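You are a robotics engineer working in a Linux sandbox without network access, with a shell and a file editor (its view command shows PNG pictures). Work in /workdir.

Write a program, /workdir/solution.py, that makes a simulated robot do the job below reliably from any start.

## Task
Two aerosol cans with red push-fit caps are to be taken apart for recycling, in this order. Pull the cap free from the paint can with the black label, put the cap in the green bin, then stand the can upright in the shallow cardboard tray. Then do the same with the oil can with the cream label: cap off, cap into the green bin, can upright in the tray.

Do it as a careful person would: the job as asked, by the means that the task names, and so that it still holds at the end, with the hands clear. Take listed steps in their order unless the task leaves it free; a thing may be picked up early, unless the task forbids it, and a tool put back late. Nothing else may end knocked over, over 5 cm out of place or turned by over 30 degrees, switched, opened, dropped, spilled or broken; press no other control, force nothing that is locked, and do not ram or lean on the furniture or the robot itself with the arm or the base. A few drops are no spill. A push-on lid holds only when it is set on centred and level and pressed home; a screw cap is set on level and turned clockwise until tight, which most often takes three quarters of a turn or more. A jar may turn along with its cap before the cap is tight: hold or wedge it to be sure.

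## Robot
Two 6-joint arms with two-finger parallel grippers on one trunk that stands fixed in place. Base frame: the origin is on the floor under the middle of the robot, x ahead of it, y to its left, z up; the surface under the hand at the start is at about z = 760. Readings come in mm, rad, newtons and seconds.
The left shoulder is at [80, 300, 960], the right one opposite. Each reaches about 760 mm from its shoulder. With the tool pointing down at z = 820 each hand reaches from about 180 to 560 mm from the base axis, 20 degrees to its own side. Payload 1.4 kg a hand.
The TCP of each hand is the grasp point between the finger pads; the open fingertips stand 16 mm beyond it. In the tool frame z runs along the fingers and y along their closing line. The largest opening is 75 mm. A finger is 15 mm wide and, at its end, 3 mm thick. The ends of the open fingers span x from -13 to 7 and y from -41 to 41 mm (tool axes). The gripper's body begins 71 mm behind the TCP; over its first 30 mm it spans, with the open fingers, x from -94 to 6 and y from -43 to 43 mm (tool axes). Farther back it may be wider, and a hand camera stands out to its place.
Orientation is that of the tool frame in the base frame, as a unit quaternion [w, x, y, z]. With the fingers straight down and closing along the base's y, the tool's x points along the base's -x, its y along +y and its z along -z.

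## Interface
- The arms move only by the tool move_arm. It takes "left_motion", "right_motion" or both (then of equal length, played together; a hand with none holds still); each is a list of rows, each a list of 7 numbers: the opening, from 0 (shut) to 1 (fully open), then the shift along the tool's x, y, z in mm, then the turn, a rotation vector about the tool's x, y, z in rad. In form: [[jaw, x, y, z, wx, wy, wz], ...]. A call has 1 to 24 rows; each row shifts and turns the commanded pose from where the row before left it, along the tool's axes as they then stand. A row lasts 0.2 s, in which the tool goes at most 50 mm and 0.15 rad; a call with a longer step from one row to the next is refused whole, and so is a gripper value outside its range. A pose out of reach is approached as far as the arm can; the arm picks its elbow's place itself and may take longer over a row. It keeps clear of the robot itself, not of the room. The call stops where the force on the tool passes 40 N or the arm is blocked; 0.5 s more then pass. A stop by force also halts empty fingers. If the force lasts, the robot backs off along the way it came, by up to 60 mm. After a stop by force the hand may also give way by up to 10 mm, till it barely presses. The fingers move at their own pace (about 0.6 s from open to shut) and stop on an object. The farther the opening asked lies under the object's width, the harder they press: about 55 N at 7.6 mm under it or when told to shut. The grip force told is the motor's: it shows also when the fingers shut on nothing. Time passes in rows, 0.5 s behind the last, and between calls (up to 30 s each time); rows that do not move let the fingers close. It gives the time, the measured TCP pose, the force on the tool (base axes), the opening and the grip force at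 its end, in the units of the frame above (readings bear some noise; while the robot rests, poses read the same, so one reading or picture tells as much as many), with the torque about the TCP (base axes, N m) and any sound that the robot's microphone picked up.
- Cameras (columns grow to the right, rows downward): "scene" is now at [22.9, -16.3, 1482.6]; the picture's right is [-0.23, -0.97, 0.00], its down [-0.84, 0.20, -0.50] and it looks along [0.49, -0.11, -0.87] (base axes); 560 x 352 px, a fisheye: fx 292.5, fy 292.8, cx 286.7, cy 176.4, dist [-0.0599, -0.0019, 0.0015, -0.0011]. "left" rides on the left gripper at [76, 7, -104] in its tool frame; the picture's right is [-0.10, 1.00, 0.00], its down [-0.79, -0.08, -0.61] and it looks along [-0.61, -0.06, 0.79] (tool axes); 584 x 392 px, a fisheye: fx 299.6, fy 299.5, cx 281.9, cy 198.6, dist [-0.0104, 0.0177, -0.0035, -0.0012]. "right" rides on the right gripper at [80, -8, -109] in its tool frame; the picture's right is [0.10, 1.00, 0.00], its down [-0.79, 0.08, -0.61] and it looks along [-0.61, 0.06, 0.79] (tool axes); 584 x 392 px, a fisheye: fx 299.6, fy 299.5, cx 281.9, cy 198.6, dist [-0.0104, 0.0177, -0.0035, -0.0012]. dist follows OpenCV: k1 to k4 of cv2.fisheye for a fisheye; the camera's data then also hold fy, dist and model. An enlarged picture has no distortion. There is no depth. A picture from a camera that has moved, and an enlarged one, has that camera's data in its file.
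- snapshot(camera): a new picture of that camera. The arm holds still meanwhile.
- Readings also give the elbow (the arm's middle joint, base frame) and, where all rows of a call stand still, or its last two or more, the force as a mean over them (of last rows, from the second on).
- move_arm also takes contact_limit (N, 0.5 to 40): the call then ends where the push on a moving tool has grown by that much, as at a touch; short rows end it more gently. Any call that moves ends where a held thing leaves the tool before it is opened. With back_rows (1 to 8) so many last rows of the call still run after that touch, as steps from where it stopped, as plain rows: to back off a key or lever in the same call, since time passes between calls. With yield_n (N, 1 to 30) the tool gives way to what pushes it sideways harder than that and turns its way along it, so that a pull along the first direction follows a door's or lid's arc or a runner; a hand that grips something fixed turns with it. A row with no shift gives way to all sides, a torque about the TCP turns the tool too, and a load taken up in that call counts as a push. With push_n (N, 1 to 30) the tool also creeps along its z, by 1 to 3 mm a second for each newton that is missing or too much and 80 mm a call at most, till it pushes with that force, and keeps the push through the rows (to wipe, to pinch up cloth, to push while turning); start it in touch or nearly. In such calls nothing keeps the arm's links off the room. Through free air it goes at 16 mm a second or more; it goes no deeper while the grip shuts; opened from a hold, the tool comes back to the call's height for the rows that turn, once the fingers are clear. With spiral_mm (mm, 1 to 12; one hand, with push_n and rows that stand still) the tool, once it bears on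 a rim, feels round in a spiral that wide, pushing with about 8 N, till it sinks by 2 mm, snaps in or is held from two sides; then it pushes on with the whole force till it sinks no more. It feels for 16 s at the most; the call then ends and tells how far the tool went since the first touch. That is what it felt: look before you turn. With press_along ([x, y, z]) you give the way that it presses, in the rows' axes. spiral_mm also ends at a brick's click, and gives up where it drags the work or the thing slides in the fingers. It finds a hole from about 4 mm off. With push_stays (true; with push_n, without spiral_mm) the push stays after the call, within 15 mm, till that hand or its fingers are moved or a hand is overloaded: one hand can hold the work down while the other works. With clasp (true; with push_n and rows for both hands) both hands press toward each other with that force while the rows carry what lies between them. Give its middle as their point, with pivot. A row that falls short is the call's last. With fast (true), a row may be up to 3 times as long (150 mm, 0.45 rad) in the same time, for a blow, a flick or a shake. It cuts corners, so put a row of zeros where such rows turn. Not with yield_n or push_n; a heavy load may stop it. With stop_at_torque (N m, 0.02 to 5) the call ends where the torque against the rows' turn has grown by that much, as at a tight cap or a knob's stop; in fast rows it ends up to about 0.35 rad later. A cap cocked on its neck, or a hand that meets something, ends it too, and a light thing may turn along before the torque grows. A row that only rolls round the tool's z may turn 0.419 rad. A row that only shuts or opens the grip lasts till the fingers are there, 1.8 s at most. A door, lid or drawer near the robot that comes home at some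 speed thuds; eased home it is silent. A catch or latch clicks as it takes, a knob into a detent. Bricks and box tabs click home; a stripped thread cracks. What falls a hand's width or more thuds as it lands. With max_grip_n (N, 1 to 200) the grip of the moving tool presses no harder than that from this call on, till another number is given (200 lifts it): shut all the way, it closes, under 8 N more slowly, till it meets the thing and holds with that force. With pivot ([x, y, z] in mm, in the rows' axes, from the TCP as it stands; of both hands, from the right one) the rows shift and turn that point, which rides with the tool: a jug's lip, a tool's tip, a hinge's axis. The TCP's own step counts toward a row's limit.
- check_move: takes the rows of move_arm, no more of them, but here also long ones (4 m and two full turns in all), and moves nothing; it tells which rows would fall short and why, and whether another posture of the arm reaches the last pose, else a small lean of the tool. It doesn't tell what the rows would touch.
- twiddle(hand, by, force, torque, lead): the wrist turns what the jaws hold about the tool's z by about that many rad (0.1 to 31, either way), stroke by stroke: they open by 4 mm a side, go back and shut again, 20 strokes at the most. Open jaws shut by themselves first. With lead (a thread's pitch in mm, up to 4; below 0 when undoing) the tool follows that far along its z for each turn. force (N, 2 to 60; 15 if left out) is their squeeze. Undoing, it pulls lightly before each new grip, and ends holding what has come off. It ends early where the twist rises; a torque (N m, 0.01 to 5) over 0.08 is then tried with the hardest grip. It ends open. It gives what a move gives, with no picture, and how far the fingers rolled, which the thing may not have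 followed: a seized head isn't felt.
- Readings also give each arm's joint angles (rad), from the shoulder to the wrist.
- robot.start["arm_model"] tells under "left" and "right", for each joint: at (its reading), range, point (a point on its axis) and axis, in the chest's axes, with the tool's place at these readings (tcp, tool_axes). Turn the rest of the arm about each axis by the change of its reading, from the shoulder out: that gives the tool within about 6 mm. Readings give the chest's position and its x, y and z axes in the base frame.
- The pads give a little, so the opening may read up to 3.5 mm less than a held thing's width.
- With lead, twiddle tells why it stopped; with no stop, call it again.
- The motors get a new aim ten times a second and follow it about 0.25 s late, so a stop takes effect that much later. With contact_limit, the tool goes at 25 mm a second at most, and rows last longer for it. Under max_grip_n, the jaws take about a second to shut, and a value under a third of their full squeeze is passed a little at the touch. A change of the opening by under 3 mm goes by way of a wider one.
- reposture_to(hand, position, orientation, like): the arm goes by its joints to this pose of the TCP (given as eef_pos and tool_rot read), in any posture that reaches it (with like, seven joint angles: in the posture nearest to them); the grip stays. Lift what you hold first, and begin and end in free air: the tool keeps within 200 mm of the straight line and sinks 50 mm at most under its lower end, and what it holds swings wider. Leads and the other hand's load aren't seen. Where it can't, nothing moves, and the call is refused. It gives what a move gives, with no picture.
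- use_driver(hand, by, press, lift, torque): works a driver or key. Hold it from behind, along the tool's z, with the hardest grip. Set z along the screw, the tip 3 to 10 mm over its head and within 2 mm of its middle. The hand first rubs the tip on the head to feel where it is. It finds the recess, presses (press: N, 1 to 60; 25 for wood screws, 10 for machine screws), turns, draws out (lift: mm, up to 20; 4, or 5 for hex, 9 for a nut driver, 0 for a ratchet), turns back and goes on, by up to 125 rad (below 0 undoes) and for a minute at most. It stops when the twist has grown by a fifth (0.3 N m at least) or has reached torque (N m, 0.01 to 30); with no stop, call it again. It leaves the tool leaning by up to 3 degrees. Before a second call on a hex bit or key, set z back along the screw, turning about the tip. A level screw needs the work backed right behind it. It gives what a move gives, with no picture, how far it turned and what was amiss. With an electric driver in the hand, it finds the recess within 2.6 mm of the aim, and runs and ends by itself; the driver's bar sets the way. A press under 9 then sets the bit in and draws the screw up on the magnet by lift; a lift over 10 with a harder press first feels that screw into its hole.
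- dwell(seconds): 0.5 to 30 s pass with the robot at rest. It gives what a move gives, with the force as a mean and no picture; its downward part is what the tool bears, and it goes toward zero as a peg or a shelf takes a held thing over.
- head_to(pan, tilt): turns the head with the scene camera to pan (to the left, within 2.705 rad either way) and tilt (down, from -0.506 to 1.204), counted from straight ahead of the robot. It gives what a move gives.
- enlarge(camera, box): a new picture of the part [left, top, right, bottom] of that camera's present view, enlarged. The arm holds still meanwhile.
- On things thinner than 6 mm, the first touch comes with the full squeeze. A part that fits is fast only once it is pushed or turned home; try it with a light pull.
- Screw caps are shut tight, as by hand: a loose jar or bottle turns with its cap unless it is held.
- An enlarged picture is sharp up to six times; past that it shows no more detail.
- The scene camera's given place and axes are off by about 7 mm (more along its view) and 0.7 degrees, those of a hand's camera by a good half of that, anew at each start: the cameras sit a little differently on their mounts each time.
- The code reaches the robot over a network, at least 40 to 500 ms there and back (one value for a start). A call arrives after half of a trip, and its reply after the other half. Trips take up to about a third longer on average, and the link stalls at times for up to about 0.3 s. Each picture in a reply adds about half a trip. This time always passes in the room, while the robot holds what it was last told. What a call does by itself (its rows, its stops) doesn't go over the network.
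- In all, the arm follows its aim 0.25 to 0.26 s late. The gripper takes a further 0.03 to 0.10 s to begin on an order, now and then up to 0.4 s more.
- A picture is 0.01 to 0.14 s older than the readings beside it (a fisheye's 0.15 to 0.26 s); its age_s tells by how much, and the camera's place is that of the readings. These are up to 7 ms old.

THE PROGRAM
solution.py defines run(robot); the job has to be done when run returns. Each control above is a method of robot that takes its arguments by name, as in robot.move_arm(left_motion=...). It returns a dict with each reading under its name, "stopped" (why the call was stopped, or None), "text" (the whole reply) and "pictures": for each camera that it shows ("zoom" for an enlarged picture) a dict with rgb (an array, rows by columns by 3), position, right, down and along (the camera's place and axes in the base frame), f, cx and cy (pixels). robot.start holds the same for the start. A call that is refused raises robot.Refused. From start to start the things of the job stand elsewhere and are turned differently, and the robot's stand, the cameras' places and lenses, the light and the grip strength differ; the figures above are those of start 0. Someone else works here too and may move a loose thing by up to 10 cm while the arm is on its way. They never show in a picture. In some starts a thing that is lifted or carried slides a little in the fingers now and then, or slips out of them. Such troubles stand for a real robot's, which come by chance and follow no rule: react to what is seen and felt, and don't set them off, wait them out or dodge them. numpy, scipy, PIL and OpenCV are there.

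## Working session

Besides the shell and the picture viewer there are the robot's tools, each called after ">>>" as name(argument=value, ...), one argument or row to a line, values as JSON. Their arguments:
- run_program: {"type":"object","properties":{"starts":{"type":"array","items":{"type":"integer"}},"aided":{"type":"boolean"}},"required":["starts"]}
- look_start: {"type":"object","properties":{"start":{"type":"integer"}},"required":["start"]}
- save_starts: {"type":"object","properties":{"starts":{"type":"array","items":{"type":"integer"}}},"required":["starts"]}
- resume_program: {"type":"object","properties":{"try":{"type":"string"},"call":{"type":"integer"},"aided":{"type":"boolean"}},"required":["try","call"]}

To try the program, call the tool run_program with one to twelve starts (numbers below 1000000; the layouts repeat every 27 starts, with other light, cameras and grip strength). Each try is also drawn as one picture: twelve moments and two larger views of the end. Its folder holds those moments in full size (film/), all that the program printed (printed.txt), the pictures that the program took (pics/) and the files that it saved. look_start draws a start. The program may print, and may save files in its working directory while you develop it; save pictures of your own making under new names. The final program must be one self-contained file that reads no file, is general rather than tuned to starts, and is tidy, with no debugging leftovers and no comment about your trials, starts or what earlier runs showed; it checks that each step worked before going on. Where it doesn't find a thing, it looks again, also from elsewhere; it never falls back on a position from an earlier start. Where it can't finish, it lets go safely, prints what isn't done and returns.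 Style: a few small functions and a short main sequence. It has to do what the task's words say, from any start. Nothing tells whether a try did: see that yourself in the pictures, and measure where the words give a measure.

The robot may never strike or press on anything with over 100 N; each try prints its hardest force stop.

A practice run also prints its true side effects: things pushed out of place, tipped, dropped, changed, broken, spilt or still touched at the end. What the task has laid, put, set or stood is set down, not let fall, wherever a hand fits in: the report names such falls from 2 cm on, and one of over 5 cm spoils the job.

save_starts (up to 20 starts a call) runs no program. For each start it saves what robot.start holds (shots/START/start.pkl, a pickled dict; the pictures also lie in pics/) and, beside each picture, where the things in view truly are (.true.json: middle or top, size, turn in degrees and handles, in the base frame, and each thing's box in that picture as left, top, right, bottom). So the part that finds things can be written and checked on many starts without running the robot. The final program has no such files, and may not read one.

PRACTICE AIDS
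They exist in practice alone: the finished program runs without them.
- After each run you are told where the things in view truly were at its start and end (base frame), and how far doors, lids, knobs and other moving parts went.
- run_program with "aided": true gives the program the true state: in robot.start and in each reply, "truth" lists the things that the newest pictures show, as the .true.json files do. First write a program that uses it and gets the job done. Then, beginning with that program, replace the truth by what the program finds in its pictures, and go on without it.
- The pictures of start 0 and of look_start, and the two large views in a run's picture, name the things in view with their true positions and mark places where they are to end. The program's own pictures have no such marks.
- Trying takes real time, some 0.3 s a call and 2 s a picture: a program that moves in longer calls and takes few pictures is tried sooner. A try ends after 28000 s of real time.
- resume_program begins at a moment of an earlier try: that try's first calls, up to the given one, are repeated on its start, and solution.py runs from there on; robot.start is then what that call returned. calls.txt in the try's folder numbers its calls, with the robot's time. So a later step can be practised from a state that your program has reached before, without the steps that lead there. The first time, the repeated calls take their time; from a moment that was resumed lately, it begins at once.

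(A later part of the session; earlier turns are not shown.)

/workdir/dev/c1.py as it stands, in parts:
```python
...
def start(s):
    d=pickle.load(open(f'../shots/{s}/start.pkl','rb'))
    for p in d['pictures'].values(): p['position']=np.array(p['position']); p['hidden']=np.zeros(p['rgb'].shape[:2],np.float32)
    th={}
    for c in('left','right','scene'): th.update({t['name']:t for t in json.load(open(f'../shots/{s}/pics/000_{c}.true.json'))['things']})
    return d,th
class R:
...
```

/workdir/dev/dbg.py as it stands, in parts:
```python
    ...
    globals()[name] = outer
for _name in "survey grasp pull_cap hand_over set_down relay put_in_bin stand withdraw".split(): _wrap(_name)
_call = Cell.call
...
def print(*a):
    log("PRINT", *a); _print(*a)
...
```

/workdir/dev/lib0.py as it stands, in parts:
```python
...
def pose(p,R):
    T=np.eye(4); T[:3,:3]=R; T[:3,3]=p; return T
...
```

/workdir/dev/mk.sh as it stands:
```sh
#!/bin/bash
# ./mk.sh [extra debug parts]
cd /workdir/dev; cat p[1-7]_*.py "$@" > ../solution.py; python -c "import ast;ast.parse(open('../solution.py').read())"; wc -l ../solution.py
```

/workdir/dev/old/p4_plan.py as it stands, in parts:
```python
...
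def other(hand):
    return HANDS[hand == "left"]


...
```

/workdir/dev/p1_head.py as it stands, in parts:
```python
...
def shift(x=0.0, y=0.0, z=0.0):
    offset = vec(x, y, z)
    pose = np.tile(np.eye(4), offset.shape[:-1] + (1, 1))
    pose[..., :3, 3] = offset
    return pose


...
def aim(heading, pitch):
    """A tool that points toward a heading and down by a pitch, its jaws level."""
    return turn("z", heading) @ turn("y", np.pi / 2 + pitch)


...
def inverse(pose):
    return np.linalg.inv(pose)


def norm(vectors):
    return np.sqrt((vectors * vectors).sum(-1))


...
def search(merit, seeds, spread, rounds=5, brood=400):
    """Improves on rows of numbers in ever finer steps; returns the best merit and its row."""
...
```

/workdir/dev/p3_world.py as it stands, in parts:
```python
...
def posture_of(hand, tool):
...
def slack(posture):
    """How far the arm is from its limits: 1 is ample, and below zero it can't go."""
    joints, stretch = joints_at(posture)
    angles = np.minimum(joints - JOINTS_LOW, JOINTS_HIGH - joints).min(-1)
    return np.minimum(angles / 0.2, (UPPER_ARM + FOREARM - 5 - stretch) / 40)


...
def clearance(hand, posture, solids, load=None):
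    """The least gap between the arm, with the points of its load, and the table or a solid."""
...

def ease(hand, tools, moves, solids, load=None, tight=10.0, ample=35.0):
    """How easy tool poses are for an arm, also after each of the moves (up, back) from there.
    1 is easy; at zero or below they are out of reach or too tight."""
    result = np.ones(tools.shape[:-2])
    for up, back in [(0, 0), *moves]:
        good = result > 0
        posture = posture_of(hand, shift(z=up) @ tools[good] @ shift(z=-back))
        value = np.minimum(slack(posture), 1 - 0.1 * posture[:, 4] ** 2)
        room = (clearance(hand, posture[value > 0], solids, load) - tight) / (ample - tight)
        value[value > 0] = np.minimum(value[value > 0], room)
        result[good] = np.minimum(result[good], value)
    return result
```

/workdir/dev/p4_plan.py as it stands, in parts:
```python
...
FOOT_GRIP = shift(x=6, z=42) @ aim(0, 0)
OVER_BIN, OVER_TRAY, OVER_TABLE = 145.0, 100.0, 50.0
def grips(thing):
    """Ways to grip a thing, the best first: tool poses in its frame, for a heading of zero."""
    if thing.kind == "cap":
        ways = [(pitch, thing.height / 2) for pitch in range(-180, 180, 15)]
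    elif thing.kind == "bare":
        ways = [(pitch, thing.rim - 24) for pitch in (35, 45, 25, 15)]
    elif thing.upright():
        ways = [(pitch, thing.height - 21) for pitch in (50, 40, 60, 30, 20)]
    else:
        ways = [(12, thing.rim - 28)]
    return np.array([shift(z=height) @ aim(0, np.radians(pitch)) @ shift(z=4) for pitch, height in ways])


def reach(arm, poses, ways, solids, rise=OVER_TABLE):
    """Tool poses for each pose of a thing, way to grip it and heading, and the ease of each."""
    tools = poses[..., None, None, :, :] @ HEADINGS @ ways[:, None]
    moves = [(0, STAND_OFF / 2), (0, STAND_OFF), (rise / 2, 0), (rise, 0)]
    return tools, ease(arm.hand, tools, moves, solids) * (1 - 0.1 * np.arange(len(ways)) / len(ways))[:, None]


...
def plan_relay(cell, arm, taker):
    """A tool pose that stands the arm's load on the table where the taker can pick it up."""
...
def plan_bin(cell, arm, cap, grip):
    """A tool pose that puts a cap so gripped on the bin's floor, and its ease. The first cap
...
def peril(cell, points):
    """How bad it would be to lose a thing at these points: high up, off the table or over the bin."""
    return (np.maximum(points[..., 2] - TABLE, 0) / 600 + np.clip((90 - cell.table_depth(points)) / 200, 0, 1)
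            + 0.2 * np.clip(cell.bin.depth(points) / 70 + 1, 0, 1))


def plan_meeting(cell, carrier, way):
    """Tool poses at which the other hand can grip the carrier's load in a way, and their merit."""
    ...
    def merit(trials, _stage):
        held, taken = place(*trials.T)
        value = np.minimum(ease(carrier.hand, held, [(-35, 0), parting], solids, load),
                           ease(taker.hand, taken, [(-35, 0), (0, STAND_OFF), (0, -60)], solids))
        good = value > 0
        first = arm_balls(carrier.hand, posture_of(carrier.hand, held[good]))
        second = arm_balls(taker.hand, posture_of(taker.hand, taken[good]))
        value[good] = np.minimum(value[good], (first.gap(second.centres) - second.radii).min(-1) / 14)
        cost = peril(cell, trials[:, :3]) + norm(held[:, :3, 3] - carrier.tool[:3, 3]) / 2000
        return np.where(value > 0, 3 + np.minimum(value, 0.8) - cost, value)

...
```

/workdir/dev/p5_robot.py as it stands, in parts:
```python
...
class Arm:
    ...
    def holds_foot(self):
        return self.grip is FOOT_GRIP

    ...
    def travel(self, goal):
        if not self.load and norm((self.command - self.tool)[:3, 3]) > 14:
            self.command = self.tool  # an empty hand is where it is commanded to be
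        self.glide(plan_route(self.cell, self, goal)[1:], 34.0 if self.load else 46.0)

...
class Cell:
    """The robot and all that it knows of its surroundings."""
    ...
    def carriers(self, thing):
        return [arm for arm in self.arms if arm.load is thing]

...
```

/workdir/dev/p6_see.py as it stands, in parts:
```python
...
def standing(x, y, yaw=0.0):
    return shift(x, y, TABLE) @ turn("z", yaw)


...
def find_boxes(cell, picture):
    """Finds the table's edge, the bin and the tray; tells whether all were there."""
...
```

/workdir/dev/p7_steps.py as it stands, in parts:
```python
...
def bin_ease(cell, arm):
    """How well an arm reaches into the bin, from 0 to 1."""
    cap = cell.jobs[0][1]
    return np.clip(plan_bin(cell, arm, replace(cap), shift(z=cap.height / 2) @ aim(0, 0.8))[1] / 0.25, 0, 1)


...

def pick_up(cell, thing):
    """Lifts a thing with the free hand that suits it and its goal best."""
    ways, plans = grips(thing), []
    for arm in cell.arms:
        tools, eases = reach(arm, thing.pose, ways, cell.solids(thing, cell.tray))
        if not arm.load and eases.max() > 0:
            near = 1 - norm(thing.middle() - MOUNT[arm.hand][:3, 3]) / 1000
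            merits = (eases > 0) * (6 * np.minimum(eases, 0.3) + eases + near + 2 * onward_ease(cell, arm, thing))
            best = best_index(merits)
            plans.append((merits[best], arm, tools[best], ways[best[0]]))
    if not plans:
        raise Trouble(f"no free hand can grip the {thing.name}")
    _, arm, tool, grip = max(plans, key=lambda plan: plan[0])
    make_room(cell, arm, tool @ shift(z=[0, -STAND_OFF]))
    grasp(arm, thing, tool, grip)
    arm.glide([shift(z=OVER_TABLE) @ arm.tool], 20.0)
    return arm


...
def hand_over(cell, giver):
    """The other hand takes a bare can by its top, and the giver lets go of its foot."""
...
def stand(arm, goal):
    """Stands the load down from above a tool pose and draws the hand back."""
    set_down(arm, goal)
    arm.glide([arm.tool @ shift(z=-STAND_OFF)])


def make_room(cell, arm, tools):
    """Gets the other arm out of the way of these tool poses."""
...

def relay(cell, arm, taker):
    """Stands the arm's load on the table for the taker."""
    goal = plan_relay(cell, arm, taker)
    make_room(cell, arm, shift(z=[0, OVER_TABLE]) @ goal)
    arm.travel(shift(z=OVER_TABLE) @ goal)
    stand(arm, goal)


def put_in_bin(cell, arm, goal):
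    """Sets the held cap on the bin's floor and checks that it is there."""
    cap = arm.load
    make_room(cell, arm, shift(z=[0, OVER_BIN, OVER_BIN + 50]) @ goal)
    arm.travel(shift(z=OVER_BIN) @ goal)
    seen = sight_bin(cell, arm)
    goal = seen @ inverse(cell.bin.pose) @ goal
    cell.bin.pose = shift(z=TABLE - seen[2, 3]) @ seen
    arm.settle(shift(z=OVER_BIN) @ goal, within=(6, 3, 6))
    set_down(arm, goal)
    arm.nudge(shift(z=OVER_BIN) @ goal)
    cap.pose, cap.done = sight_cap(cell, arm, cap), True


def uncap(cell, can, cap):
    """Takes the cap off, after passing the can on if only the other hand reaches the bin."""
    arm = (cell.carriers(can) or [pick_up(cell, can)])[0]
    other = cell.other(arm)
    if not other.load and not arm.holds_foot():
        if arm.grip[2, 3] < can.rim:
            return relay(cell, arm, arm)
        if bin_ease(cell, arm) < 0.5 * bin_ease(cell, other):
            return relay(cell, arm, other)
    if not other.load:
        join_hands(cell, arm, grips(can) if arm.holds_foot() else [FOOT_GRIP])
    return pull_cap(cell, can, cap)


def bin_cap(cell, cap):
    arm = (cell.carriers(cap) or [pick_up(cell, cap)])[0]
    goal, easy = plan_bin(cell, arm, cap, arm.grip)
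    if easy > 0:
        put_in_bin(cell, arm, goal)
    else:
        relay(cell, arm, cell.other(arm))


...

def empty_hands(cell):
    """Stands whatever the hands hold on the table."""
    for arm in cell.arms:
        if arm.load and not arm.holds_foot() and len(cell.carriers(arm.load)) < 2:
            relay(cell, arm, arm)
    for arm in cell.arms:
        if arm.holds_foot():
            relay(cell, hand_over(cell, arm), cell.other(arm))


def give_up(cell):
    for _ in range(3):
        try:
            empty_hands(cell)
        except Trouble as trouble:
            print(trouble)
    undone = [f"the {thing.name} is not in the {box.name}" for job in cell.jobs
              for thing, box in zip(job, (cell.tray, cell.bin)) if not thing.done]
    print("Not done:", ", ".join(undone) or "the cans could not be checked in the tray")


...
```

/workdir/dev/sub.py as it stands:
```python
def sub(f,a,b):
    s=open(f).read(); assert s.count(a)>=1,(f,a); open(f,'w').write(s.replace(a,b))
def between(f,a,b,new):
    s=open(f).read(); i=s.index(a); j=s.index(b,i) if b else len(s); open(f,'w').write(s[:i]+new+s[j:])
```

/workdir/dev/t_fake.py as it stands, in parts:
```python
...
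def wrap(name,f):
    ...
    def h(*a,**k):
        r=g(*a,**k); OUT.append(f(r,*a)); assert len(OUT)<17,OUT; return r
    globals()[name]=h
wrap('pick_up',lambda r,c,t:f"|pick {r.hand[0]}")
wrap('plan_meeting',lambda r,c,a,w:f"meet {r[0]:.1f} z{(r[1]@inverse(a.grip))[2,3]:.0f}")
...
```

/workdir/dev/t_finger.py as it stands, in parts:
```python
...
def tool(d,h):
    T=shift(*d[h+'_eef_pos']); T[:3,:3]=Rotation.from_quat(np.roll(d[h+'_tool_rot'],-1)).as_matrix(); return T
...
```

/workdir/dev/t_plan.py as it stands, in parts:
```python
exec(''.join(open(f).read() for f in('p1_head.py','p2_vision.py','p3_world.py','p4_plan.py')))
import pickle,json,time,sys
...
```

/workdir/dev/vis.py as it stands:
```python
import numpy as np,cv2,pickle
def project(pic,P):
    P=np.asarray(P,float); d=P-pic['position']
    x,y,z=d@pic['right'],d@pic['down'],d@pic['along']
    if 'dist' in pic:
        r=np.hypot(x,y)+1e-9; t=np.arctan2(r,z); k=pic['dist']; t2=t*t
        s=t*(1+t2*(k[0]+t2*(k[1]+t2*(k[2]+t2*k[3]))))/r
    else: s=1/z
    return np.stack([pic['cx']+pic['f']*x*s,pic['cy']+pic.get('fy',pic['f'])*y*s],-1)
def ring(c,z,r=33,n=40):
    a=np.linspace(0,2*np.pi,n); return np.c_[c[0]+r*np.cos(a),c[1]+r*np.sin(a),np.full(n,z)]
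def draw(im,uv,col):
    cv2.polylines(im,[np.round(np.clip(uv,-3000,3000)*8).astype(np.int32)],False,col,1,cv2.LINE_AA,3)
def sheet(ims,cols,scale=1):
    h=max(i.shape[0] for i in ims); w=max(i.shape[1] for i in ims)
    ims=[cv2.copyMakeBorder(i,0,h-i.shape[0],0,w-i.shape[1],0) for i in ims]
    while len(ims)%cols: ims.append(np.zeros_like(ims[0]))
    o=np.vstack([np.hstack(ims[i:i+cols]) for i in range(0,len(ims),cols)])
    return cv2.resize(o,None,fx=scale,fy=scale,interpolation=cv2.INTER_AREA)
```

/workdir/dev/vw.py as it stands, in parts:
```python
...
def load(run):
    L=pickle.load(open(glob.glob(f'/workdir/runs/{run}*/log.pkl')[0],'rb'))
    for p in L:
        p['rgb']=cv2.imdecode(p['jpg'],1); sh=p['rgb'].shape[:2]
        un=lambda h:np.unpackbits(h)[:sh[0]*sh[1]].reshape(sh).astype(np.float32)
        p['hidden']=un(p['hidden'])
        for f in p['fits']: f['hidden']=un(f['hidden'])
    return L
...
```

```bash
cd /workdir/dev && cat > ed.py <<'E'
from sub import *
between('p3_world.py','def ease(',None,'''def ease(hand, tools, moves, solids, load=None, tight=10.0, ample=35.0, hopeless=-0.7):
    """How easy tool poses are for an arm, also after each of the moves (up, back) from there.
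    1 is easy; at zero or below they are out of reach or too tight."""
    result = np.ones(tools.shape[:-2])
    postures = [posture_of(hand, shift(z=up) @ tools @ shift(z=-back)) for up, back in [(0, 0), *moves]]
    for posture in postures:
        result = np.minimum(result, np.minimum(slack(posture), 1 - 0.1 * posture[..., 4] ** 2))
    for posture in postures:
        good = result > hopeless
        result[good] = np.minimum(result[good], (clearance(hand, posture[good], solids, load) - tight) / (ample - tight))
    return result
''')
sub('p4_plan.py','ease(arm.hand, tools, moves, solids) *','ease(arm.hand, tools, moves, solids, hopeless=0) *')
sub('p4_plan.py','        good = value > 0\n','        good = value > -0.7\n')
E
python ed.py; ./mk.sh; cat > c5.py <<'E'
from c1 import *
for s in map(int,sys.argv[1:]):
    d,th=start(s); c=Cell(R(d)); p=d['pictures']['scene']; find_boxes(c,p); t=th['small cardboard tray']; c.tray.pose=standing(*t['centre'][:2],np.radians(t['yaw']))
    for (can,_),n in zip(c.jobs,('spray can','penetrating oil can')): can.pose=standing(*th[n]['centre'][:2])
    out=f"{s:2d}"; t0=time.time()
    for (can,cap),a in zip(c.jobs,c.arms[::-1]):
        out+=' |'; home=can.pose
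        for g in grips(can)[[0,1,3]]:
            a.load,a.grip=can,g; a.tool=shift(z=50)@home@g
            m=plan_meeting(c,a,FOOT_GRIP); z=(m[1]@inverse(g))[:3,3]
            e=m[0]-3+peril(c,z)+norm(m[1][:3,3]-a.tool[:3,3])/2000 if m[0]>0 else m[0]
            out+=f" m{e:.2f} b{plan_bin(c,a,cap,shift(z=cap.height-can.height)@g)[1]:.2f},"
        a.load=None; can.pose=standing(2000,0); can.kind='bare'; cap.done=True; cap.pose=c.bin.pose@shift(x=55)
    print(out,f'{time.time()-t0:.0f}s',flush=True)
E
export OMP_NUM_THREADS=1 OPENBLAS_NUM_THREADS=1;  python c5.py 1 2 3 5 9 14 > o0.txt 2>&1 & python c5.py 16 17 22 24 26 15 > o1.txt 2>&1; wait; sort -n o0.txt o1.txt
```

```text
1319 ../solution.py
 1 | m0.62 b0.48, m0.80 b0.50, m0.79 b0.48, | m0.80 b0.39, m0.80 b0.45, m0.80 b0.50, 3s
 2 | m0.77 b0.47, m0.80 b0.48, m0.80 b0.49, | m0.80 b0.38, m0.80 b0.45, m0.80 b0.50, 3s
 3 | m0.59 b0.47, m0.80 b0.49, m0.80 b0.51, | m0.80 b0.34, m0.80 b0.37, m0.80 b0.38, 3s
 5 | m0.70 b0.46, m0.55 b0.48, m0.80 b0.51, | m0.80 b0.21, m0.80 b0.24, m0.80 b0.25, 3s
 9 | m0.70 b0.47, m0.80 b0.49, m0.80 b0.49, | m0.80 b0.28, m0.80 b0.30, m0.80 b0.32, 3s
14 | m0.80 b0.23, m0.80 b0.23, m0.80 b0.37, | m0.71 b0.38, m0.77 b0.45, m0.80 b0.50, 3s
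15 | m0.70 b0.48, m0.80 b0.46, m0.80 b0.48, | m0.80 b0.39, m0.80 b0.45, m0.78 b0.50, 3s
16 | m0.80 b0.01, m0.80 b0.20, m0.80 b0.22, | m0.79 b0.36, m0.78 b0.40, m0.80 b0.45, 3s
17 | m0.66 b0.47, m0.80 b0.49, m0.80 b0.49, | m0.76 b0.37, m0.80 b0.41, m0.80 b0.47, 3s
22 | m0.80 b0.47, m0.80 b0.47, m0.80 b0.48, | m0.80 b0.39, m0.80 b0.45, m0.70 b0.50, 3s
24 | m0.78 b0.46, m0.80 b0.48, m0.80 b0.51, | m0.80 b0.20, m0.80 b0.22, m0.80 b0.22, 3s
26 | m0.16 b0.47, m0.43 b0.48, m0.80 b0.49, | m0.80 b0.35, m0.80 b0.39, m0.80 b0.44, 3s
```

```bash
cd /workdir/dev && cat > ed.py <<'E'
from sub import *
sub('p4_plan.py','(50, 40, 60, 30, 20)','(40, 50, 30, 60, 20)')
sub('p7_steps.py','def pick_up(cell, thing):','def pick_up(cell, thing, arms):')
sub('p7_steps.py','''    ways, plans = grips(thing), []
    for arm in cell.arms:''','''    ways, plans = grips(thing), []
    for arm in arms:''')
sub('p7_steps.py','[pick_up(cell, can)]','[pick_up(cell, can, cell.arms)]')
between('p7_steps.py','def relay(','def put_in_bin','''def put_aside(cell, arm, taker):
    """Stands the arm's load on the table, where the taker can reach it."""
    goal = plan_relay(cell, arm, taker)
    make_room(cell, arm, shift(z=[0, OVER_TABLE]) @ goal)
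    arm.travel(shift(z=OVER_TABLE) @ goal)
    stand(arm, goal)


def empty_hands(cell):
    """Stands whatever the hands hold on the table."""
    for arm in cell.arms:
        if arm.load and not arm.holds_foot() and len(cell.carriers(arm.load)) < 2:
            put_aside(cell, arm, cell.other(arm) if arm.load.kind == "cap" else arm)
    for arm in cell.arms:
        if arm.holds_foot():
            put_aside(cell, hand_over(cell, arm), cell.other(arm))


def relay(cell, arm, taker):
    """Passes the arm's load to the taker by way of the table."""
    thing = arm.load
    put_aside(cell, arm, taker)
    empty_hands(cell)
    pick_up(cell, thing, [taker])


''')
between('p7_steps.py','''def empty_hands(cell):
    """Stands whatever the hands hold on the table."""
    for arm in cell.arms:
        if arm.load and not arm.holds_foot() and len(cell.carriers(arm.load)) < 2:
            relay(''','def give_up','')
sub('p7_steps.py','''    arm = (cell.carriers(cap) or [pick_up(cell, cap)])[0]
''','''    if not cell.carriers(cap):
        if max(bin_ease(cell, arm) for arm in cell.arms if not arm.load) < 0.3:
            empty_hands(cell)
        pick_up(cell, cap, cell.arms)
    arm, = cell.carriers(cap)
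''')
sub('p7_steps.py','if bin_ease(cell, arm) < 0.5 * bin_ease(cell, other):','if bin_ease(cell, arm) < 0.3 and bin_ease(cell, other) > 0.5:')
sub('p7_steps.py','shift(z=cap.height / 2) @ aim(0, 0.8))','shift(z=cap.height / 2) @ aim(0, 0.7))')
sub('t_fake.py',"lambda r,c,t:","lambda r,c,t,a:")
sub('t_fake.py',"len(OUT)<17","len(OUT)<22")
E
python ed.py; ./mk.sh; export OMP_NUM_THREADS=1 OPENBLAS_NUM_THREADS=1; time (timeout 560 python t_fake.py 1 5 16 26 > o0.txt 2>&1 & timeout 560 python t_fake.py 24 14 3 22 > o1.txt 2>&1; wait); sort -n o0.txt o1.txt | sed 's/  */ /g'
```

```text
1331 ../solution.py
1 27s rows 1155 worst 0.15 yaw 270 |pick r meet 2.7 z880 bin r67 x56 sl1.2 meet 3.2 z1020 stand r35 sl2.1 in86 |pick l meet 2.7 z940 bin l68 x-29 sl1.8 meet 2.9 z969 stand l35 sl1.7 in-181 |pick r RELAY stand r45 sl4.1 in86 !ok
3 23s rows 1023 worst 0.08 |pick r meet 2.9 z953 bin r64 x56 sl4.1 meet 3.5 z937 stand r35 sl2.1 in87 |pick l meet 3.5 z894 bin l64 x-45 sl1.5 meet 3.2 z906 stand l15 sl1.4 in66 !ok
5 24s rows 1008 worst 0.02 |pick r meet 2.8 z911 bin r64 x-57 sl4.5 meet 3.5 z905 stand r35 sl1.8 in86 |pick r meet 3.5 z893 bin r68 x31 sl4.3 meet 3.3 z906 stand r15 sl0.9 in66 !ok
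14 26s rows 1193 worst 0.25 yaw 271 |pick r meet 3.5 z893 bin r56 x55 sl1.2 meet 3.3 z907 stand r35 sl1.8 in86 |pick l meet 3.0 z943 bin l69 x-36 sl3.0 meet 3.3 z892 stand l35 sl1.5 in-112 |pick r RELAY stand r35 sl1.7 in86 !ok
16 25s rows 1211 worst 0.06 yaw 270 |pick r meet 3.5 z892 bin r59 x-27 sl1.3 meet 3.4 z892 stand r35 sl1.9 in87 |pick l meet 3.2 z936 bin l63 x64 sl1.3 meet 3.2 z927 stand l15 sl2.8 in-135 |pick r RELAY stand r15 sl1.2 in67 !ok
22 22s rows 1004 worst 0.18 yaw 91 |pick r meet 3.4 z903 bin r64 x56 sl1.8 meet 3.2 z1018 stand r35 sl1.4 in87 |pick l meet 2.7 z949 bin l69 x-26 sl2.1 meet 3.2 z924 stand l25 sl1.3 in66 !ok
24 25s rows 1026 worst 0.20 yaw 270 |pick r meet 3.0 z919 bin r64 x57 sl3.4 meet 3.5 z910 stand r35 sl1.4 in66 |pick l meet 3.5 z892 bin l62 x-21 sl1.2 meet 3.0 z983 stand l15 sl0.6 in46 !ok
26 22s rows 1000 worst 0.02 yaw 271 |pick r meet 3.1 z902 bin r64 x-55 sl3.2 meet 3.5 z914 stand r35 sl1.6 in86 |pick l meet 3.5 z892 bin l61 x48 sl1.3 meet 3.1 z899 stand l25 sl1.8 in86 !ok
real	1m38.839s
user	2m37.362s
sys	0m33.594s
```

```bash
cd /workdir/dev && python - <<'E'
from sub import *
sub('p7_steps.py','max(bin_ease(cell, arm) for arm in cell.arms if not arm.load) < 0.3','not any(bin_ease(cell, arm) > 0.3 for arm in cell.arms if not arm.load)')
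sub('dbg.py','set_down relay put_in_bin','set_down put_aside put_in_bin')
E
./mk.sh dbg.py
```

```text
1413 ../solution.py
```

>>> run_program(
  starts=[0,1,7,8,16,21],
  aided=true,
)

```text
start 0: the program ran to its end; ended at 406 s after 183 calls; force stops 0; side effects: none; picture: runs/020_start0/film.png
truly, at the start (base frame, mm): spray can middle [431.0, -304.0, 849.0], turned -13.0 degrees; lid middle [431.0, -304.0, 933.0], turned -13.0 degrees; small cardboard tray middle [792.0, -72.0, 796.0], turned -76.0 degrees; penetrating oil can middle [443.0, 337.0, 841.0], turned -128.0 degrees; lid middle [443.0, 337.0, 913.0], turned -128.0 degrees; parts bin middle [442.0, -6.0, 822.0], turned 174.0 degrees
truly, at the end (base frame, mm): spray can middle [678.0, -163.0, 853.0], turned -48.0 degrees; lid middle [413.0, 66.0, 790.0], turned -39.0 degrees; small cardboard tray middle [792.0, -72.0, 796.0], turned -75.0 degrees; penetrating oil can middle [659.0, 27.0, 845.0], turned -130.0 degrees; lid middle [404.0, -24.0, 787.0], turned -154.0 degrees
Both caps are in the bin and both cans stand in the tray.

start 1: the program ran to its end; ended at 528 s after 221 calls; force stops 0; side effects: none; picture: runs/020_start1/film.png
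truly, at the start (base frame, mm): spray can middle [233.0, -194.0, 849.0], turned -91.0 degrees; lid middle [233.0, -194.0, 933.0], turned -91.0 degrees; bin green top [412.0, -82.0, 764.0], turned 122.0 degrees; small cardboard tray middle [664.0, -359.0, 796.0], turned 67.0 degrees; penetrating oil can middle [663.0, 193.0, 841.0], turned -82.0 degrees; lid middle [663.0, 193.0, 913.0], turned -82.0 degrees; parts bin middle [412.0, -82.0, 822.0], turned 122.0 degrees
truly, at the end (base frame, mm): spray can middle [651.0, -459.0, 853.0], turned 162.0 degrees; lid middle [444.0, -21.0, 790.0], turned 127.0 degrees; small cardboard tray middle [664.0, -359.0, 796.0], turned 67.0 degrees; penetrating oil can middle [647.0, -321.0, 845.0], turned -117.0 degrees; lid middle [366.0, -70.0, 787.0], turned -136.0 degrees
Both caps are in the bin and both cans stand in the tray.

start 7: the program ran to its end; ended at 763 s after 383 calls; force stops 0; side effects: none; picture: runs/020_start7/film.png
truly, at the start (base frame, mm): spray can middle [680.0, 139.0, 849.0], turned -73.0 degrees; lid middle [680.0, 139.0, 933.0], turned -73.0 degrees; bin green top [400.0, 308.0, 764.0], turned 45.0 degrees; small cardboard tray middle [656.0, 536.0, 796.0], turned -57.0 degrees; penetrating oil can middle [206.0, 566.0, 841.0], turned -3.0 degrees; lid middle [206.0, 566.0, 913.0], turned -3.0 degrees; parts bin middle [400.0, 308.0, 822.0], turned 45.0 degrees
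truly, at the end (base frame, mm): spray can middle [580.0, 595.0, 853.0], turned 4.0 degrees; lid middle [335.0, 332.0, 804.0], turned -21.0 degrees; small cardboard tray middle [656.0, 536.0, 796.0], turned -57.0 degrees; penetrating oil can middle [206.0, 566.0, 841.0], turned -3.0 degrees; lid middle [206.0, 566.0, 913.0], turned -3.0 degrees
can't find the oil can
can't find the oil can
can't find the oil can
can't find the oil can
can't find the oil can
can't find the oil can
can't find the oil can
can't find the oil can
can't find the oil can
can't find the oil can
can't find the oil can
Not done: the oil can is not in the tray, the oil can's cap is not in the green bin

start 8: the program ran to its end; ended at 429 s after 184 calls; force stops 0; side effects: none; picture: runs/020_start8/film.png
truly, at the start (base frame, mm): spray can middle [308.0, -563.0, 849.0], turned -50.0 degrees; lid middle [308.0, -563.0, 933.0], turned -50.0 degrees; bin green top [369.0, -222.0, 764.0], turned 18.0 degrees; small cardboard tray middle [777.0, -393.0, 796.0], turned 87.0 degrees; penetrating oil can middle [458.0, 12.0, 841.0], turned -121.0 degrees; lid middle [458.0, 12.0, 913.0], turned -121.0 degrees; parts bin middle [369.0, -222.0, 822.0], turned 18.0 degrees
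truly, at the end (base frame, mm): spray can middle [670.0, -391.0, 853.0], turned 1.0 degrees; lid middle [360.0, -291.0, 790.0], turned 44.0 degrees; bin green top [369.0, -222.0, 764.0], turned 18.0 degrees; small cardboard tray middle [777.0, -393.0, 796.0], turned 87.0 degrees; penetrating oil can middle [631.0, -507.0, 845.0], turned -169.0 degrees; lid middle [322.0, -191.0, 787.0], turned -139.0 degrees
Both caps are in the bin and both cans stand in the tray.

start 16: the program ran to its end; ended at 508 s after 223 calls; force stops 0; side effects: none; picture: runs/020_start16/film.png
truly, at the start (base frame, mm): spray can middle [337.0, -168.0, 849.0], turned 146.0 degrees; lid middle [337.0, -168.0, 933.0], turned 146.0 degrees; bin green top [533.0, 41.0, 764.0], turned 125.0 degrees; small cardboard tray middle [771.0, -204.0, 796.0], turned -139.0 degrees; penetrating oil can middle [779.0, 334.0, 841.0], turned 131.0 degrees; lid middle [779.0, 334.0, 913.0], turned 131.0 degrees; parts bin middle [533.0, 41.0, 822.0], turned 125.0 degrees
truly, at the end (base frame, mm): spray can middle [624.0, -192.0, 853.0], turned 111.0 degrees; lid middle [572.0, 104.0, 790.0], turned 123.0 degrees; small cardboard tray middle [772.0, -204.0, 796.0], turned -139.0 degrees; penetrating oil can middle [717.0, -323.0, 845.0], turned 15.0 degrees; lid middle [487.0, 52.0, 787.0], turned 77.0 degrees
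the paint can slipped out of the right hand
Both caps are in the bin and both cans stand in the tray.

start 21: the program ran to its end; ended at 462 s after 182 calls; force stops 0; side effects: none; picture: runs/020_start21/film.png
truly, at the start (base frame, mm): spray can middle [515.0, -90.0, 849.0], turned 99.0 degrees; lid middle [515.0, -90.0, 933.0], turned 99.0 degrees; bin green top [400.0, 157.0, 764.0], turned 0.0 degrees; small cardboard tray middle [690.0, 157.0, 796.0], turned -90.0 degrees; penetrating oil can middle [318.0, 476.0, 841.0], turned -11.0 degrees; lid middle [318.0, 476.0, 913.0], turned -11.0 degrees; parts bin middle [400.0, 157.0, 822.0], turned 0.0 degrees
truly, at the end (base frame, mm): spray can middle [656.0, 265.0, 853.0], turned 120.0 degrees; lid middle [371.0, 216.0, 790.0], turned 119.0 degrees; bin green top [400.0, 157.0, 764.0], turned 0.0 degrees; small cardboard tray middle [690.0, 157.0, 796.0], turned -90.0 degrees; penetrating oil can middle [608.0, 109.0, 845.0], turned -50.0 degrees; lid middle [364.0, 126.0, 787.0], turned -60.0 degrees
Both caps are in the bin and both cans stand in the tray.
```

```bash
cd /workdir/dev; cat > sm.py <<'E'
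import sys,re,glob
for f in sorted(glob.glob(f'/workdir/runs/{sys.argv[1]}*/out.txt')):
    out=f.split('/')[-2]+':'
    for l in open(f):
        m=re.search(r'fit (\d+) (\w+) (.*?)/?(\w*) (-?\d\.\d\d) ',l)
        if m and m[2]!='scene' and 'fingers' not in l:
            tag=m[1]+m[2][0]+(m[4][:1] or m[3][-3:]); 
            if f' {tag}=' in out:
                i=out.rindex(f' {tag}=')+len(tag)+2; out=out[:i]+max(out[i:i+2],m[5][2:] if m[5][0]=='0' else '99')+out[i+2:]
            else: out+=f" {tag}={m[5][2:] if m[5][0]=='0' else '99'}"
        elif 'PRINT' in l: out+=' !'+l.split('PRINT')[1].strip()[:28]
        elif 'TEXT' in l and 'pop' not in l: out+=' T:'+l.split('TEXT')[1].strip()[:40]
        elif 'TEXT' in l: out+=' pop'
        elif ' mv ' in l and ' 1 [' in l and float(l.split('op')[1])<74: out+=f" g{l.split('op')[1].strip()}"
    print(out[:int(sys.argv[2]) if len(sys.argv)>2 else 700])
E
python sm.py 020; grep -n "scene\|zoom" ../runs/020_start7/out.txt | grep oil | head -12; python - <<'E'
from vw import *
L=load('020_start7'); print([(i,p['camera']) for i,p in enumerate(L)][:30])
E
```

```text
020_start0: 1zc=75 2zc=82 3rc=90 4rc=74 g63.7 5lc=57 6lc=53 g64.0 pop 7rbin=99 9rb=62 10rb=50 g64.0 13zb=44 14zc=81 15lc=91 16lc=78 g64.0 17rc=55 18rc=59 g63.7 pop 19lbin=89 21lb=53 22lb=51 g64.0 25zb=44 26zb=46 !Both caps are in the bin and
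020_start1: 1zc=68 2zc=75 3rc=99 4rc=99 g64.3 5lc=50 6lc=51 7lc=51 g64.3 pop 8rbin=99 10rb=62 11rb=58 g63.7 14zb=58 15zc=75 16lc=82 17lc=69 g63.7 18rc=51 T:['right hand out of reach, approached as T:['right hand out of reach, approached as T:['right hand out of reach, approached as T:['right hand out of reach, approached as 19rc=51 g63.7 pop 20lbin=99 22lb=37 23lb=39 24lb=37 g65.0 25rb=49 26rb=36 27rb=40 g63.4 30zb=57 31zb=57 !Both caps are in the bin and
020_start16: 1zc=70 2zc=79 3lc=99 4lc=75 g64.4 5rc=56 6rc=52 g64.4 pop T:['heard: thud', 'stopped in row 9 (right !the paint can slipped out of 8zb=56 9zc=57 10lbin=91 12rb=58 13rb=56 g64.4 16zb=60 17zc=79 18lc=83 19lc=65 g64.0 T:['left hand out of reach, approached as  20rc=54 21rc=54 g64.4 pop 22lbin=99 24lb=42 25lb=34 g64.7 26rb=53 27rb=53 g64.4 30zb=61 31zb=69 !Both caps are in the bin and
020_start21: 1zc=65 2zc=73 3lc=94 4lc=87 g63.8 5rc=43 T:['right hand out of reach, approached as T:['right hand out of reach, approached as T:['right hand out of reach, approached as 6rc=47 g64.1 pop 7lbin=77 9lb=60 10lb=67 g63.3 13zb=56 14zc=73 15lc=91 16lc=70 g63.8 17rc=50 18rc=44 g63.8 pop 19lbin=99 21lb=38 22lb=40 g64.7 25zb=55 26zb=51 !Both caps are in the bin and
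020_start7: 1zc=75 2zc=44 3lc=98 4lc=96 g63.5 5rc=44 6rc=38 g63.8 pop 7lbin=74 9lb=56 10lb=60 g64.1 13zb=62 14zc=37 15zc=38 16zc=37 17zc=29 !can't find the oil can 23zb=63 24zc=37 25zc=37 26zc=37 27zc=29 !can't find the oil can 33zb=62 34zc=37 35zc=37 36zc=36 37zc=30 !can't find the oil can 43zb=62 44zc=38 45zc=38 46zc=38 47zc=29 !can't find the oil can 53zb=62 54zc=39 55zc=38 56zc=38 57zc=29 !can't find the oil can 63zb=62 64zc=39 65zc=39 66zc=38 67zc=31 !can't find the oil can 73zb=62 74zc=39 75zc=38 76zc=39 77zc=30 !can't find the oil can 83zb=62 84zc=37 85zc=37 86zc=37 87zc=30 !can't find the oil can 93zb=62 94zc=36 95zc=37 96zc=37 97zc=30 !can't find the oil can 103zb=62 104zc=38 105zc=
020_start8: 1zc=82 2zc=79 3rc=93 4rc=83 g63.9 5lc=65 6lc=58 g64.3 pop 7rbin=99 9rb=60 10rb=65 g64.0 13zb=56 14zc=79 15rc=89 16rc=72 g64.0 17lc=63 T:['left hand out of reach, approached as  T:['left hand out of reach, approached as  18lc=54 g64.1 pop 19rbin=99 21rb=39 22rb=35 g64.3 25zb=55 26zb=38 !Both caps are in the bin and
27:  21.7   fit 1 scene oil can/capped 0.62 [195.8 565.2]
28:  21.7   fit 1 scene oil can/capped 0.15 [1073.   650.5]
29:  21.7   fit 2 zoom oil can/capped 0.44 [ 0.2  0.1 -0.3  0.2 -0.2]
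30:  21.7   fit 2 zoom oil can/capped 0.44 [ 0.3  0.3 -0.5  0.1 -0.2]
134: 205.3   fit 13 scene oil can/capped 0.62 [200.1 566.5]
135: 205.3   fit 14 zoom oil can/capped 0.37 [ 0.3  0.4 -0.5  0.3 -0.3]
136: 205.3   fit 14 zoom oil can/capped 0.37 [ 0.3  0.4 -0.4  0.4 -0.4]
137: 205.3   fit 14 scene oil can/capped 0.62 [200.1 566.7]
138: 205.3   fit 14 scene oil can/capped 0.62 [200.1 566.6]
139: 205.3   fit 14 scene oil can/capped 0.47 [171.9 727.7  -0.5]
140: 205.3   fit 14 scene oil can/capped 0.15 [1076.9  651.7]
141: 205.3   fit 15 zoom oil can/capped 0.38 [ 0.8  0.9 -1.   0.3 -0.5]
[(0, 'scene'), (1, 'zoom'), (2, 'zoom'), (3, 'left'), (4, 'left'), (5, 'right'), (6, 'right'), (7, 'left'), (8, 'left'), (9, 'left'), (10, 'left'), (11, 'scene'), (12, 'scene'), (13, 'zoom'), (14, 'zoom'), (15, 'zoom'), (16, 'zoom'), (17, 'zoom'), (18, 'scene'), (19, 'scene'), (20, 'scene'), (21, 'scene'), (22, 'scene'), (23, 'zoom'), (24, 'zoom'), (25, 'zoom'), (26, 'zoom'), (27, 'zoom'), (28, 'scene'), (29, 'scene')]
```

```bash
cd /workdir/dev && python vw.py 020_start7:0,2,12,13,14,20,21 020_start8:26 020_start0:25
```

```text
(no output)
```

View /workdir/pics/a.png

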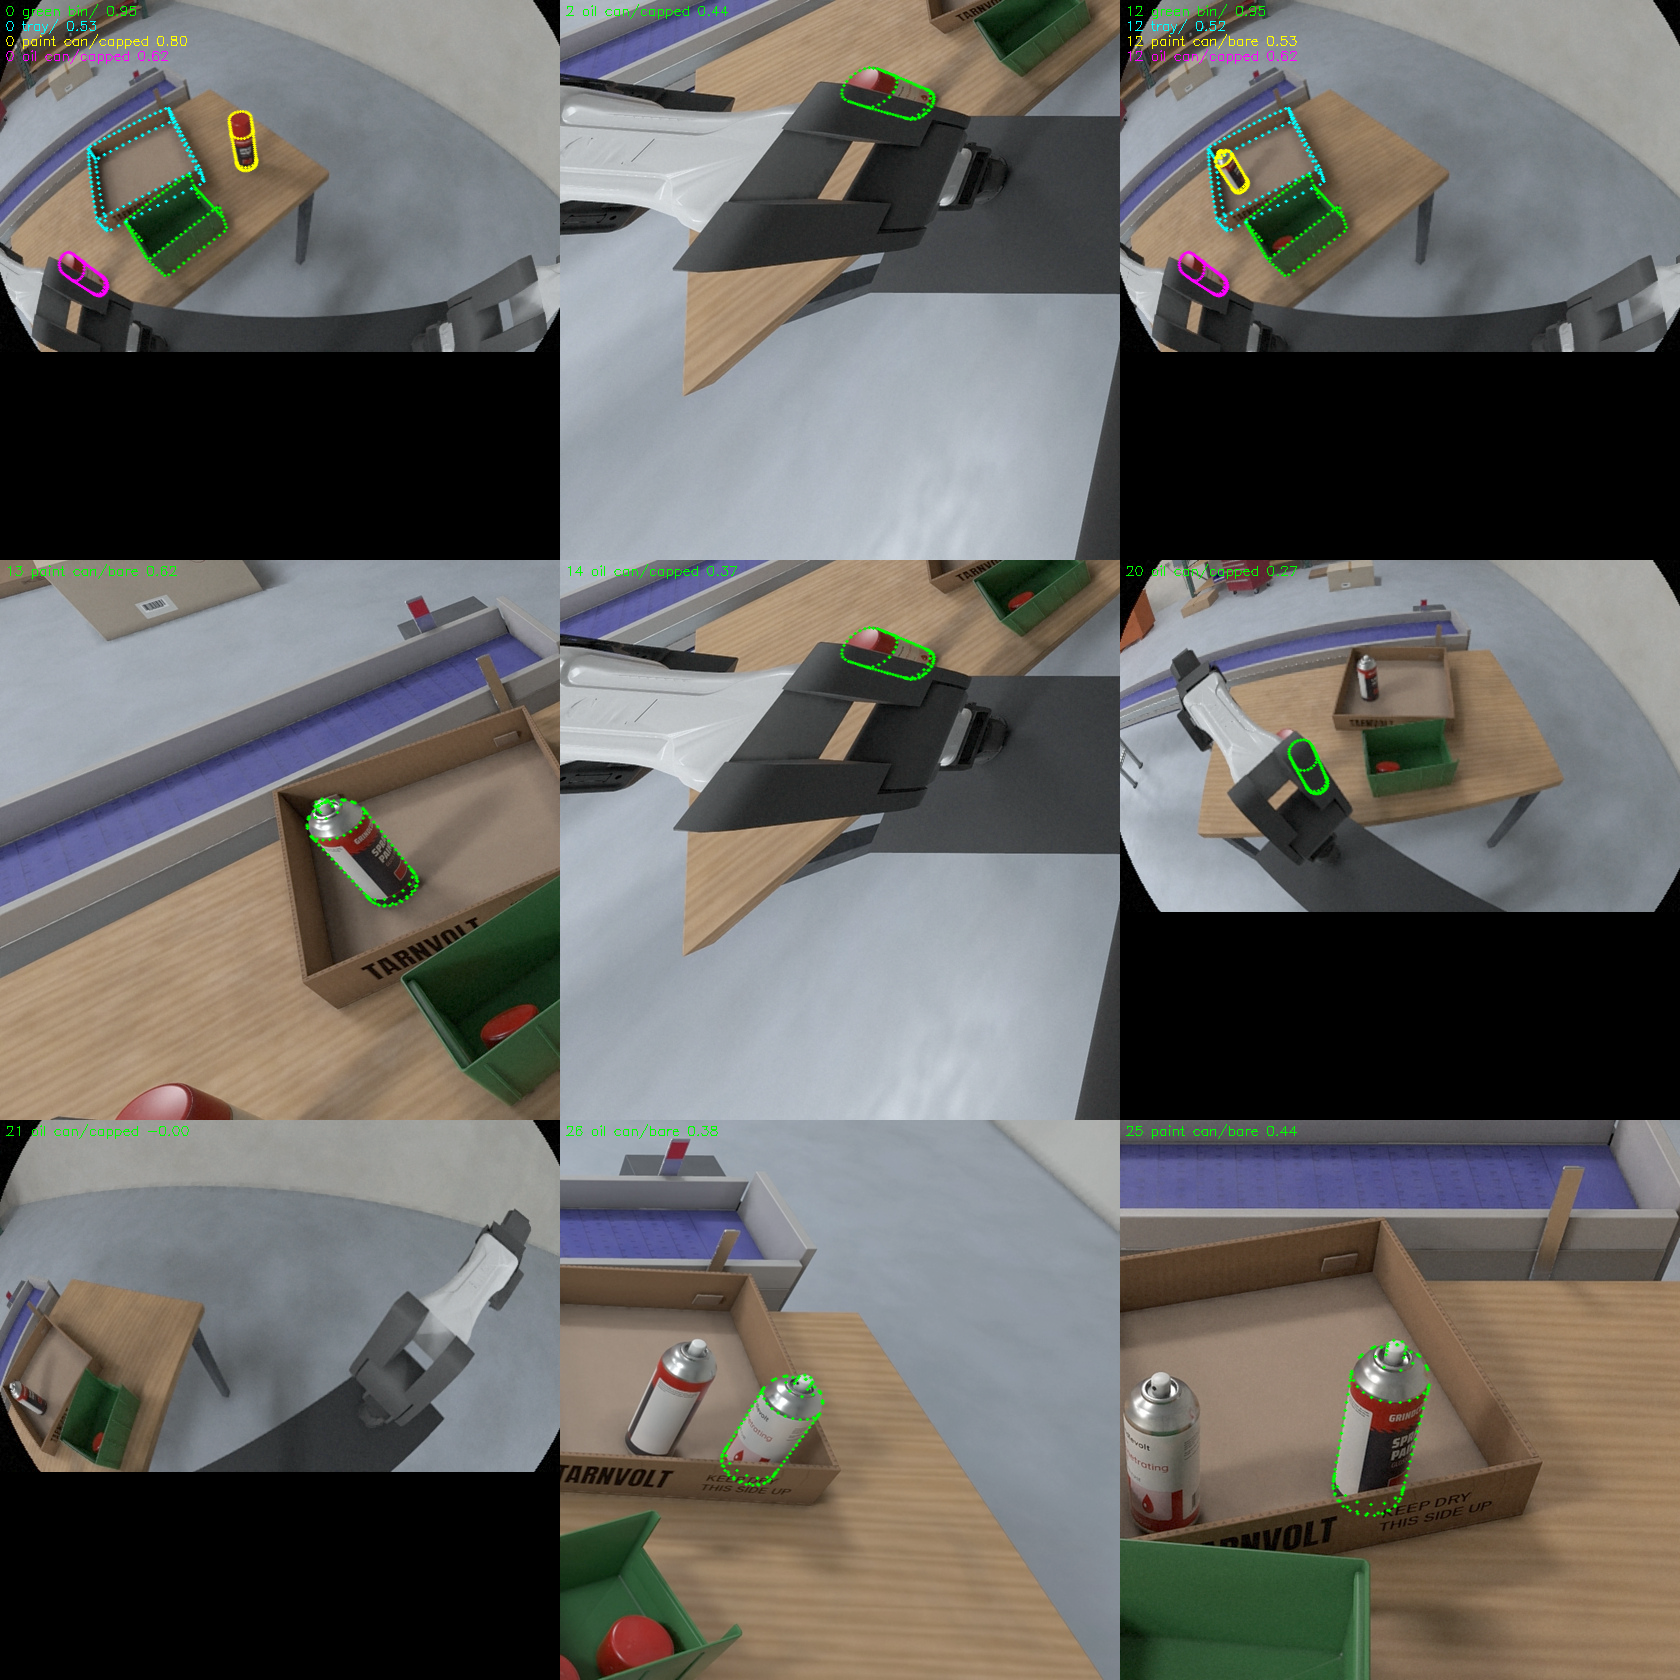

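```bash
cd /workdir/dev && awk '/pull_cap/{f=1} f{print; n++} n>36{exit}' ../runs/020_start16/out.txt | grep -v "fit .* scene" | cut -c1-260; cat ../runs/020*/out.txt | grep "out of reach" | sed 's/.*as the arm can//' | cut -c1-100; grep -B6 -A12 -m1 "out of reach" ../runs/020_start1/out.txt | grep -v TEXT | cut -c1-130
```

```text
  84.6 pull_cap paint can paint can's cap
  86.7    mv l 7 [ 357.2   -9.6 1166.1] off [ 1.7 -2.2 -0.9] [0.1 0.1 0.1] F [-1. -0. -0.] op 64.4
  86.7    TEXT ['heard: pop']
  88.6    mv l 6 [ 348.5    0.2 1180. ] off [ 1.3 -1.2 -0.8] [0.1 0.3 0.1] F [-3.  1. -5.] op 64.4
  88.6 put_in_bin left [574.  91. 804.]p61
  93.5    mv r 9 [363.1 -50.6 955.6] off [0. 0. 0.] [0. 0. 0.] F [0. 0. 0.] op 0.0
  93.5    TEXT ['heard: thud', 'stopped in row 9 (right hand): the held thing left the tool; the commanded pose is now the measured one']
  93.5 PRINT the paint can slipped out of the right hand
  95.2 withdraw left
  96.7    mv l 4 [ 348.     0.2 1178.8] off [0.5 0.  1.4] [-0.2 -0.   0.1] F [ 2. -2.  3.] op 64.4
  96.7 withdraw right
  98.0    mv r 1 [363.1 -50.6 955.5] off [0.  0.  0.1] [ 0.1 -0.1  0.1] F [ 0.  0. -0.] op 74.6
 100.1    mv r 7 [362.7 -99.3 998. ] off [ 0.3 -1.3  6.4] [ 0.2 -1.1  0.1] F [ 1.  1. -1.] op 74.6
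 100.1 survey
 105.8    mv r 20 [ 311.8 -377.1 1061. ] off [-0.3 -1.2  3.3] [-0.1 -0.3 -0.3] F [ 1.  1. -3.] op 74.6
 110.5    mv r 20 [  69.6 -595.3 1084.9] off [-3.5  0.4  1.3] [-0.1  0.2 -0.6] F [ 0. -0. -0.] op 74.6
 112.9   fit 8 zoom paint can/bare 0.56 [ 1.3 -1.8 -4.4 -0.2 -0. ]
 112.9   fit 8 zoom paint can/bare 0.56 [ 1.2 -1.7 -4.2 -0.1 -0. ]
 112.9   fit 9 zoom oil can/capped 0.57 [-1.5  0.  -1.3 -0.6  0.6]
 112.9   fit 9 zoom oil can/capped 0.57 [-0.6  0.4 -1.9 -0.8  0.9]
 112.9 put_in_bin left [577.  93. 805.]p60
 122.4    mv l 19 [575.3  91.7 955.8] off [ 2.2  1.2 -6. ] [ 0.6  0.7 -0. ] F [-7.  3. -2.] op 64.4
 122.4   fit 10 left green bin/ 0.91 [-11.2  -1.1   0.5  -1.8   2.4   0.2]
 122.4   fit 10 left green bin/ 0.53 [-23.   -3.6   5.6  -2.9  -1.    4.8]
 125.1    mv l 5 [570.2  92.9 941.7] off [-0.4 -1.   2.6] [-0.2  0.  -0.3] F [ 5. -2.  0.] op 64.4
 126.6    mv l 4 [568.4  91.1 945. ] off [-1.2 -1.4  8. ] [-0.5 -0.6 -0.1] F [ 5. -2.  0.] op 64.4
 126.6 set_down left [568.  91. 805.]p60
 128.7    mv l 7 [566.6  90.8 918.2] off [-0.1 -1.5  4.8] [-0.4 -0.6  0. ] F [ 6. -3.  1.] op 64.4
 130.9    mv l 7 [568.1  89.9 899. ] off [-0.6 -0.7 -6. ] [0.  0.4 0.1] F [0. 1. 0.] op 64.4
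 133.0    mv l 7 [568.   90.1 871.2] off [-1.  -0.1 -8.2] [0.1 0.6 0.2] F [-4.  2.  0.] op 64.4
 135.1    mv l 7 [569.1  90.4 841.3] off [-2.5  0.2 -8.3] [0.3 0.9 0.3] F [-1.  0.  0.] op 64.4
 137.1    mv l 6 [568.5  89.9 821.2] off [-3.3  1.  -9.2] [0.5 0.9 0.2] F [-1. -0.  1.] op 64.4
 138.6    mv l 4 [567.1  91.5 814. ] off [-2.8  0.2 -9. ] [ 0.6  0.7 -0.2] F [-1.  1.  0.] op 64.4
: row 8 (row 8: joint 4 at its end (1 is at the shoulder); short by 9.0 mm and 0.035 rad)']
: row 2 (row 2: joint 4 at its end (1 is at the shoulder); short by 8.0 mm and 0.035 rad)']
: row 2 (row 2: joint 4 at its end (1 is at the shoulder); short by 5.0 mm and 0.017 rad)']
: row 2 (row 2: joint 4 at its end (1 is at the shoulder); short by 4.0 mm and 0.017 rad)']
: row 6 (row 6: the arm is stretched; short by 18.0 mm and 0.017 rad)']
: row 7 (row 7: joint 4 at its end (1 is at the shoulder); short by 11.0 mm and 0.035 rad)']
: row 3 (row 3: joint 4 at its end (1 is at the shoulder); short by 8.0 mm and 0.035 rad)']
: row 2 (row 2: joint 4 at its end (1 is at the shoulder); short by 5.0 mm and 0.035 rad)']
: row 9 (row 9: joint 4 at its end (1 is at the shoulder); short by 6.0 mm and 0.035 rad)']
: row 3 (row 3: joint 4 at its end (1 is at the shoulder); short by 3.0 mm and 0.017 rad)']
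 278.8 grasp right oil can [406.  91. 953.]p-1 [ 6.  0. 42.]p-0
 284.1    mv r 19 [ 339.2 -342.4 1109.5] off [ 1.1  0.3 -0.8] [ 0.1 -0.5  0.1] F [ 1. -1.  2.] op 74.9
 288.6    mv r 19 [324.3  23.1 950.2] off [0.8 0.9 0.4] [ 0.3 -0.3 -0.1] F [-1. -3.  2.] op 74.9
 288.6   fit 18 right oil can/capped 0.51 [23.4 -1.2 12.1  1.6 -9.8]
 288.6   fit 18 right oil can/capped 0.51 [22.9 -1.2 12.   1.6 -9.7]
 292.1    mv r 12 [375.9  65.5 958.7] off [15.1 12.2 -0.7] [ 2.1 -2.2  0. ] F [-3. -1.  3.] op 74.9
 293.2    mv r 5 [381.1  69.3 961.2] off [ 9.1  7.6 -3.6] [ 1.3 -1.5  0. ] F [-4. -4.  3.] op 74.9
 294.4    mv r 5 [384.7  72.  960.8] off [ 5.5  4.9 -3.2] [ 1.2 -1.1  0.2] F [-2. -2.  1.] op 74.9
 295.6    mv r 4 [388.7  75.5 963.3] off [ 1.5  1.4 -5.7] [ 0.7 -0.8  0.1] F [-2. -2.  2.] op 74.9
 295.6   fit 19 right oil can/capped 0.51 [-8.4 -2.1  1.7 -0.3  1.4]
 295.6   fit 19 right oil can/capped 0.51 [-8.3 -2.1  1.6 -0.3  1.6]
 298.4    mv r 5 [401.3  83.1 963. ] off [ 1.1  1.  -0.7] [-0.4  0.2  0.3] F [-3. -2.  1.] op 74.9
 300.3    mv r 6 [419.9  97.6 966.3] off [ 0.3  1.3 -1. ] [-0.3  0.4  0.1] F [-2. -2.  2.] op 74.9
 302.0    mv r 1 [420.2  97.6 966.1] off [-0.   1.3 -0.8] [-0.1  0.4 -0.1] F [-2. -3.  1.] op 63.7
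 302.0 pull_cap oil can oil can's cap
```

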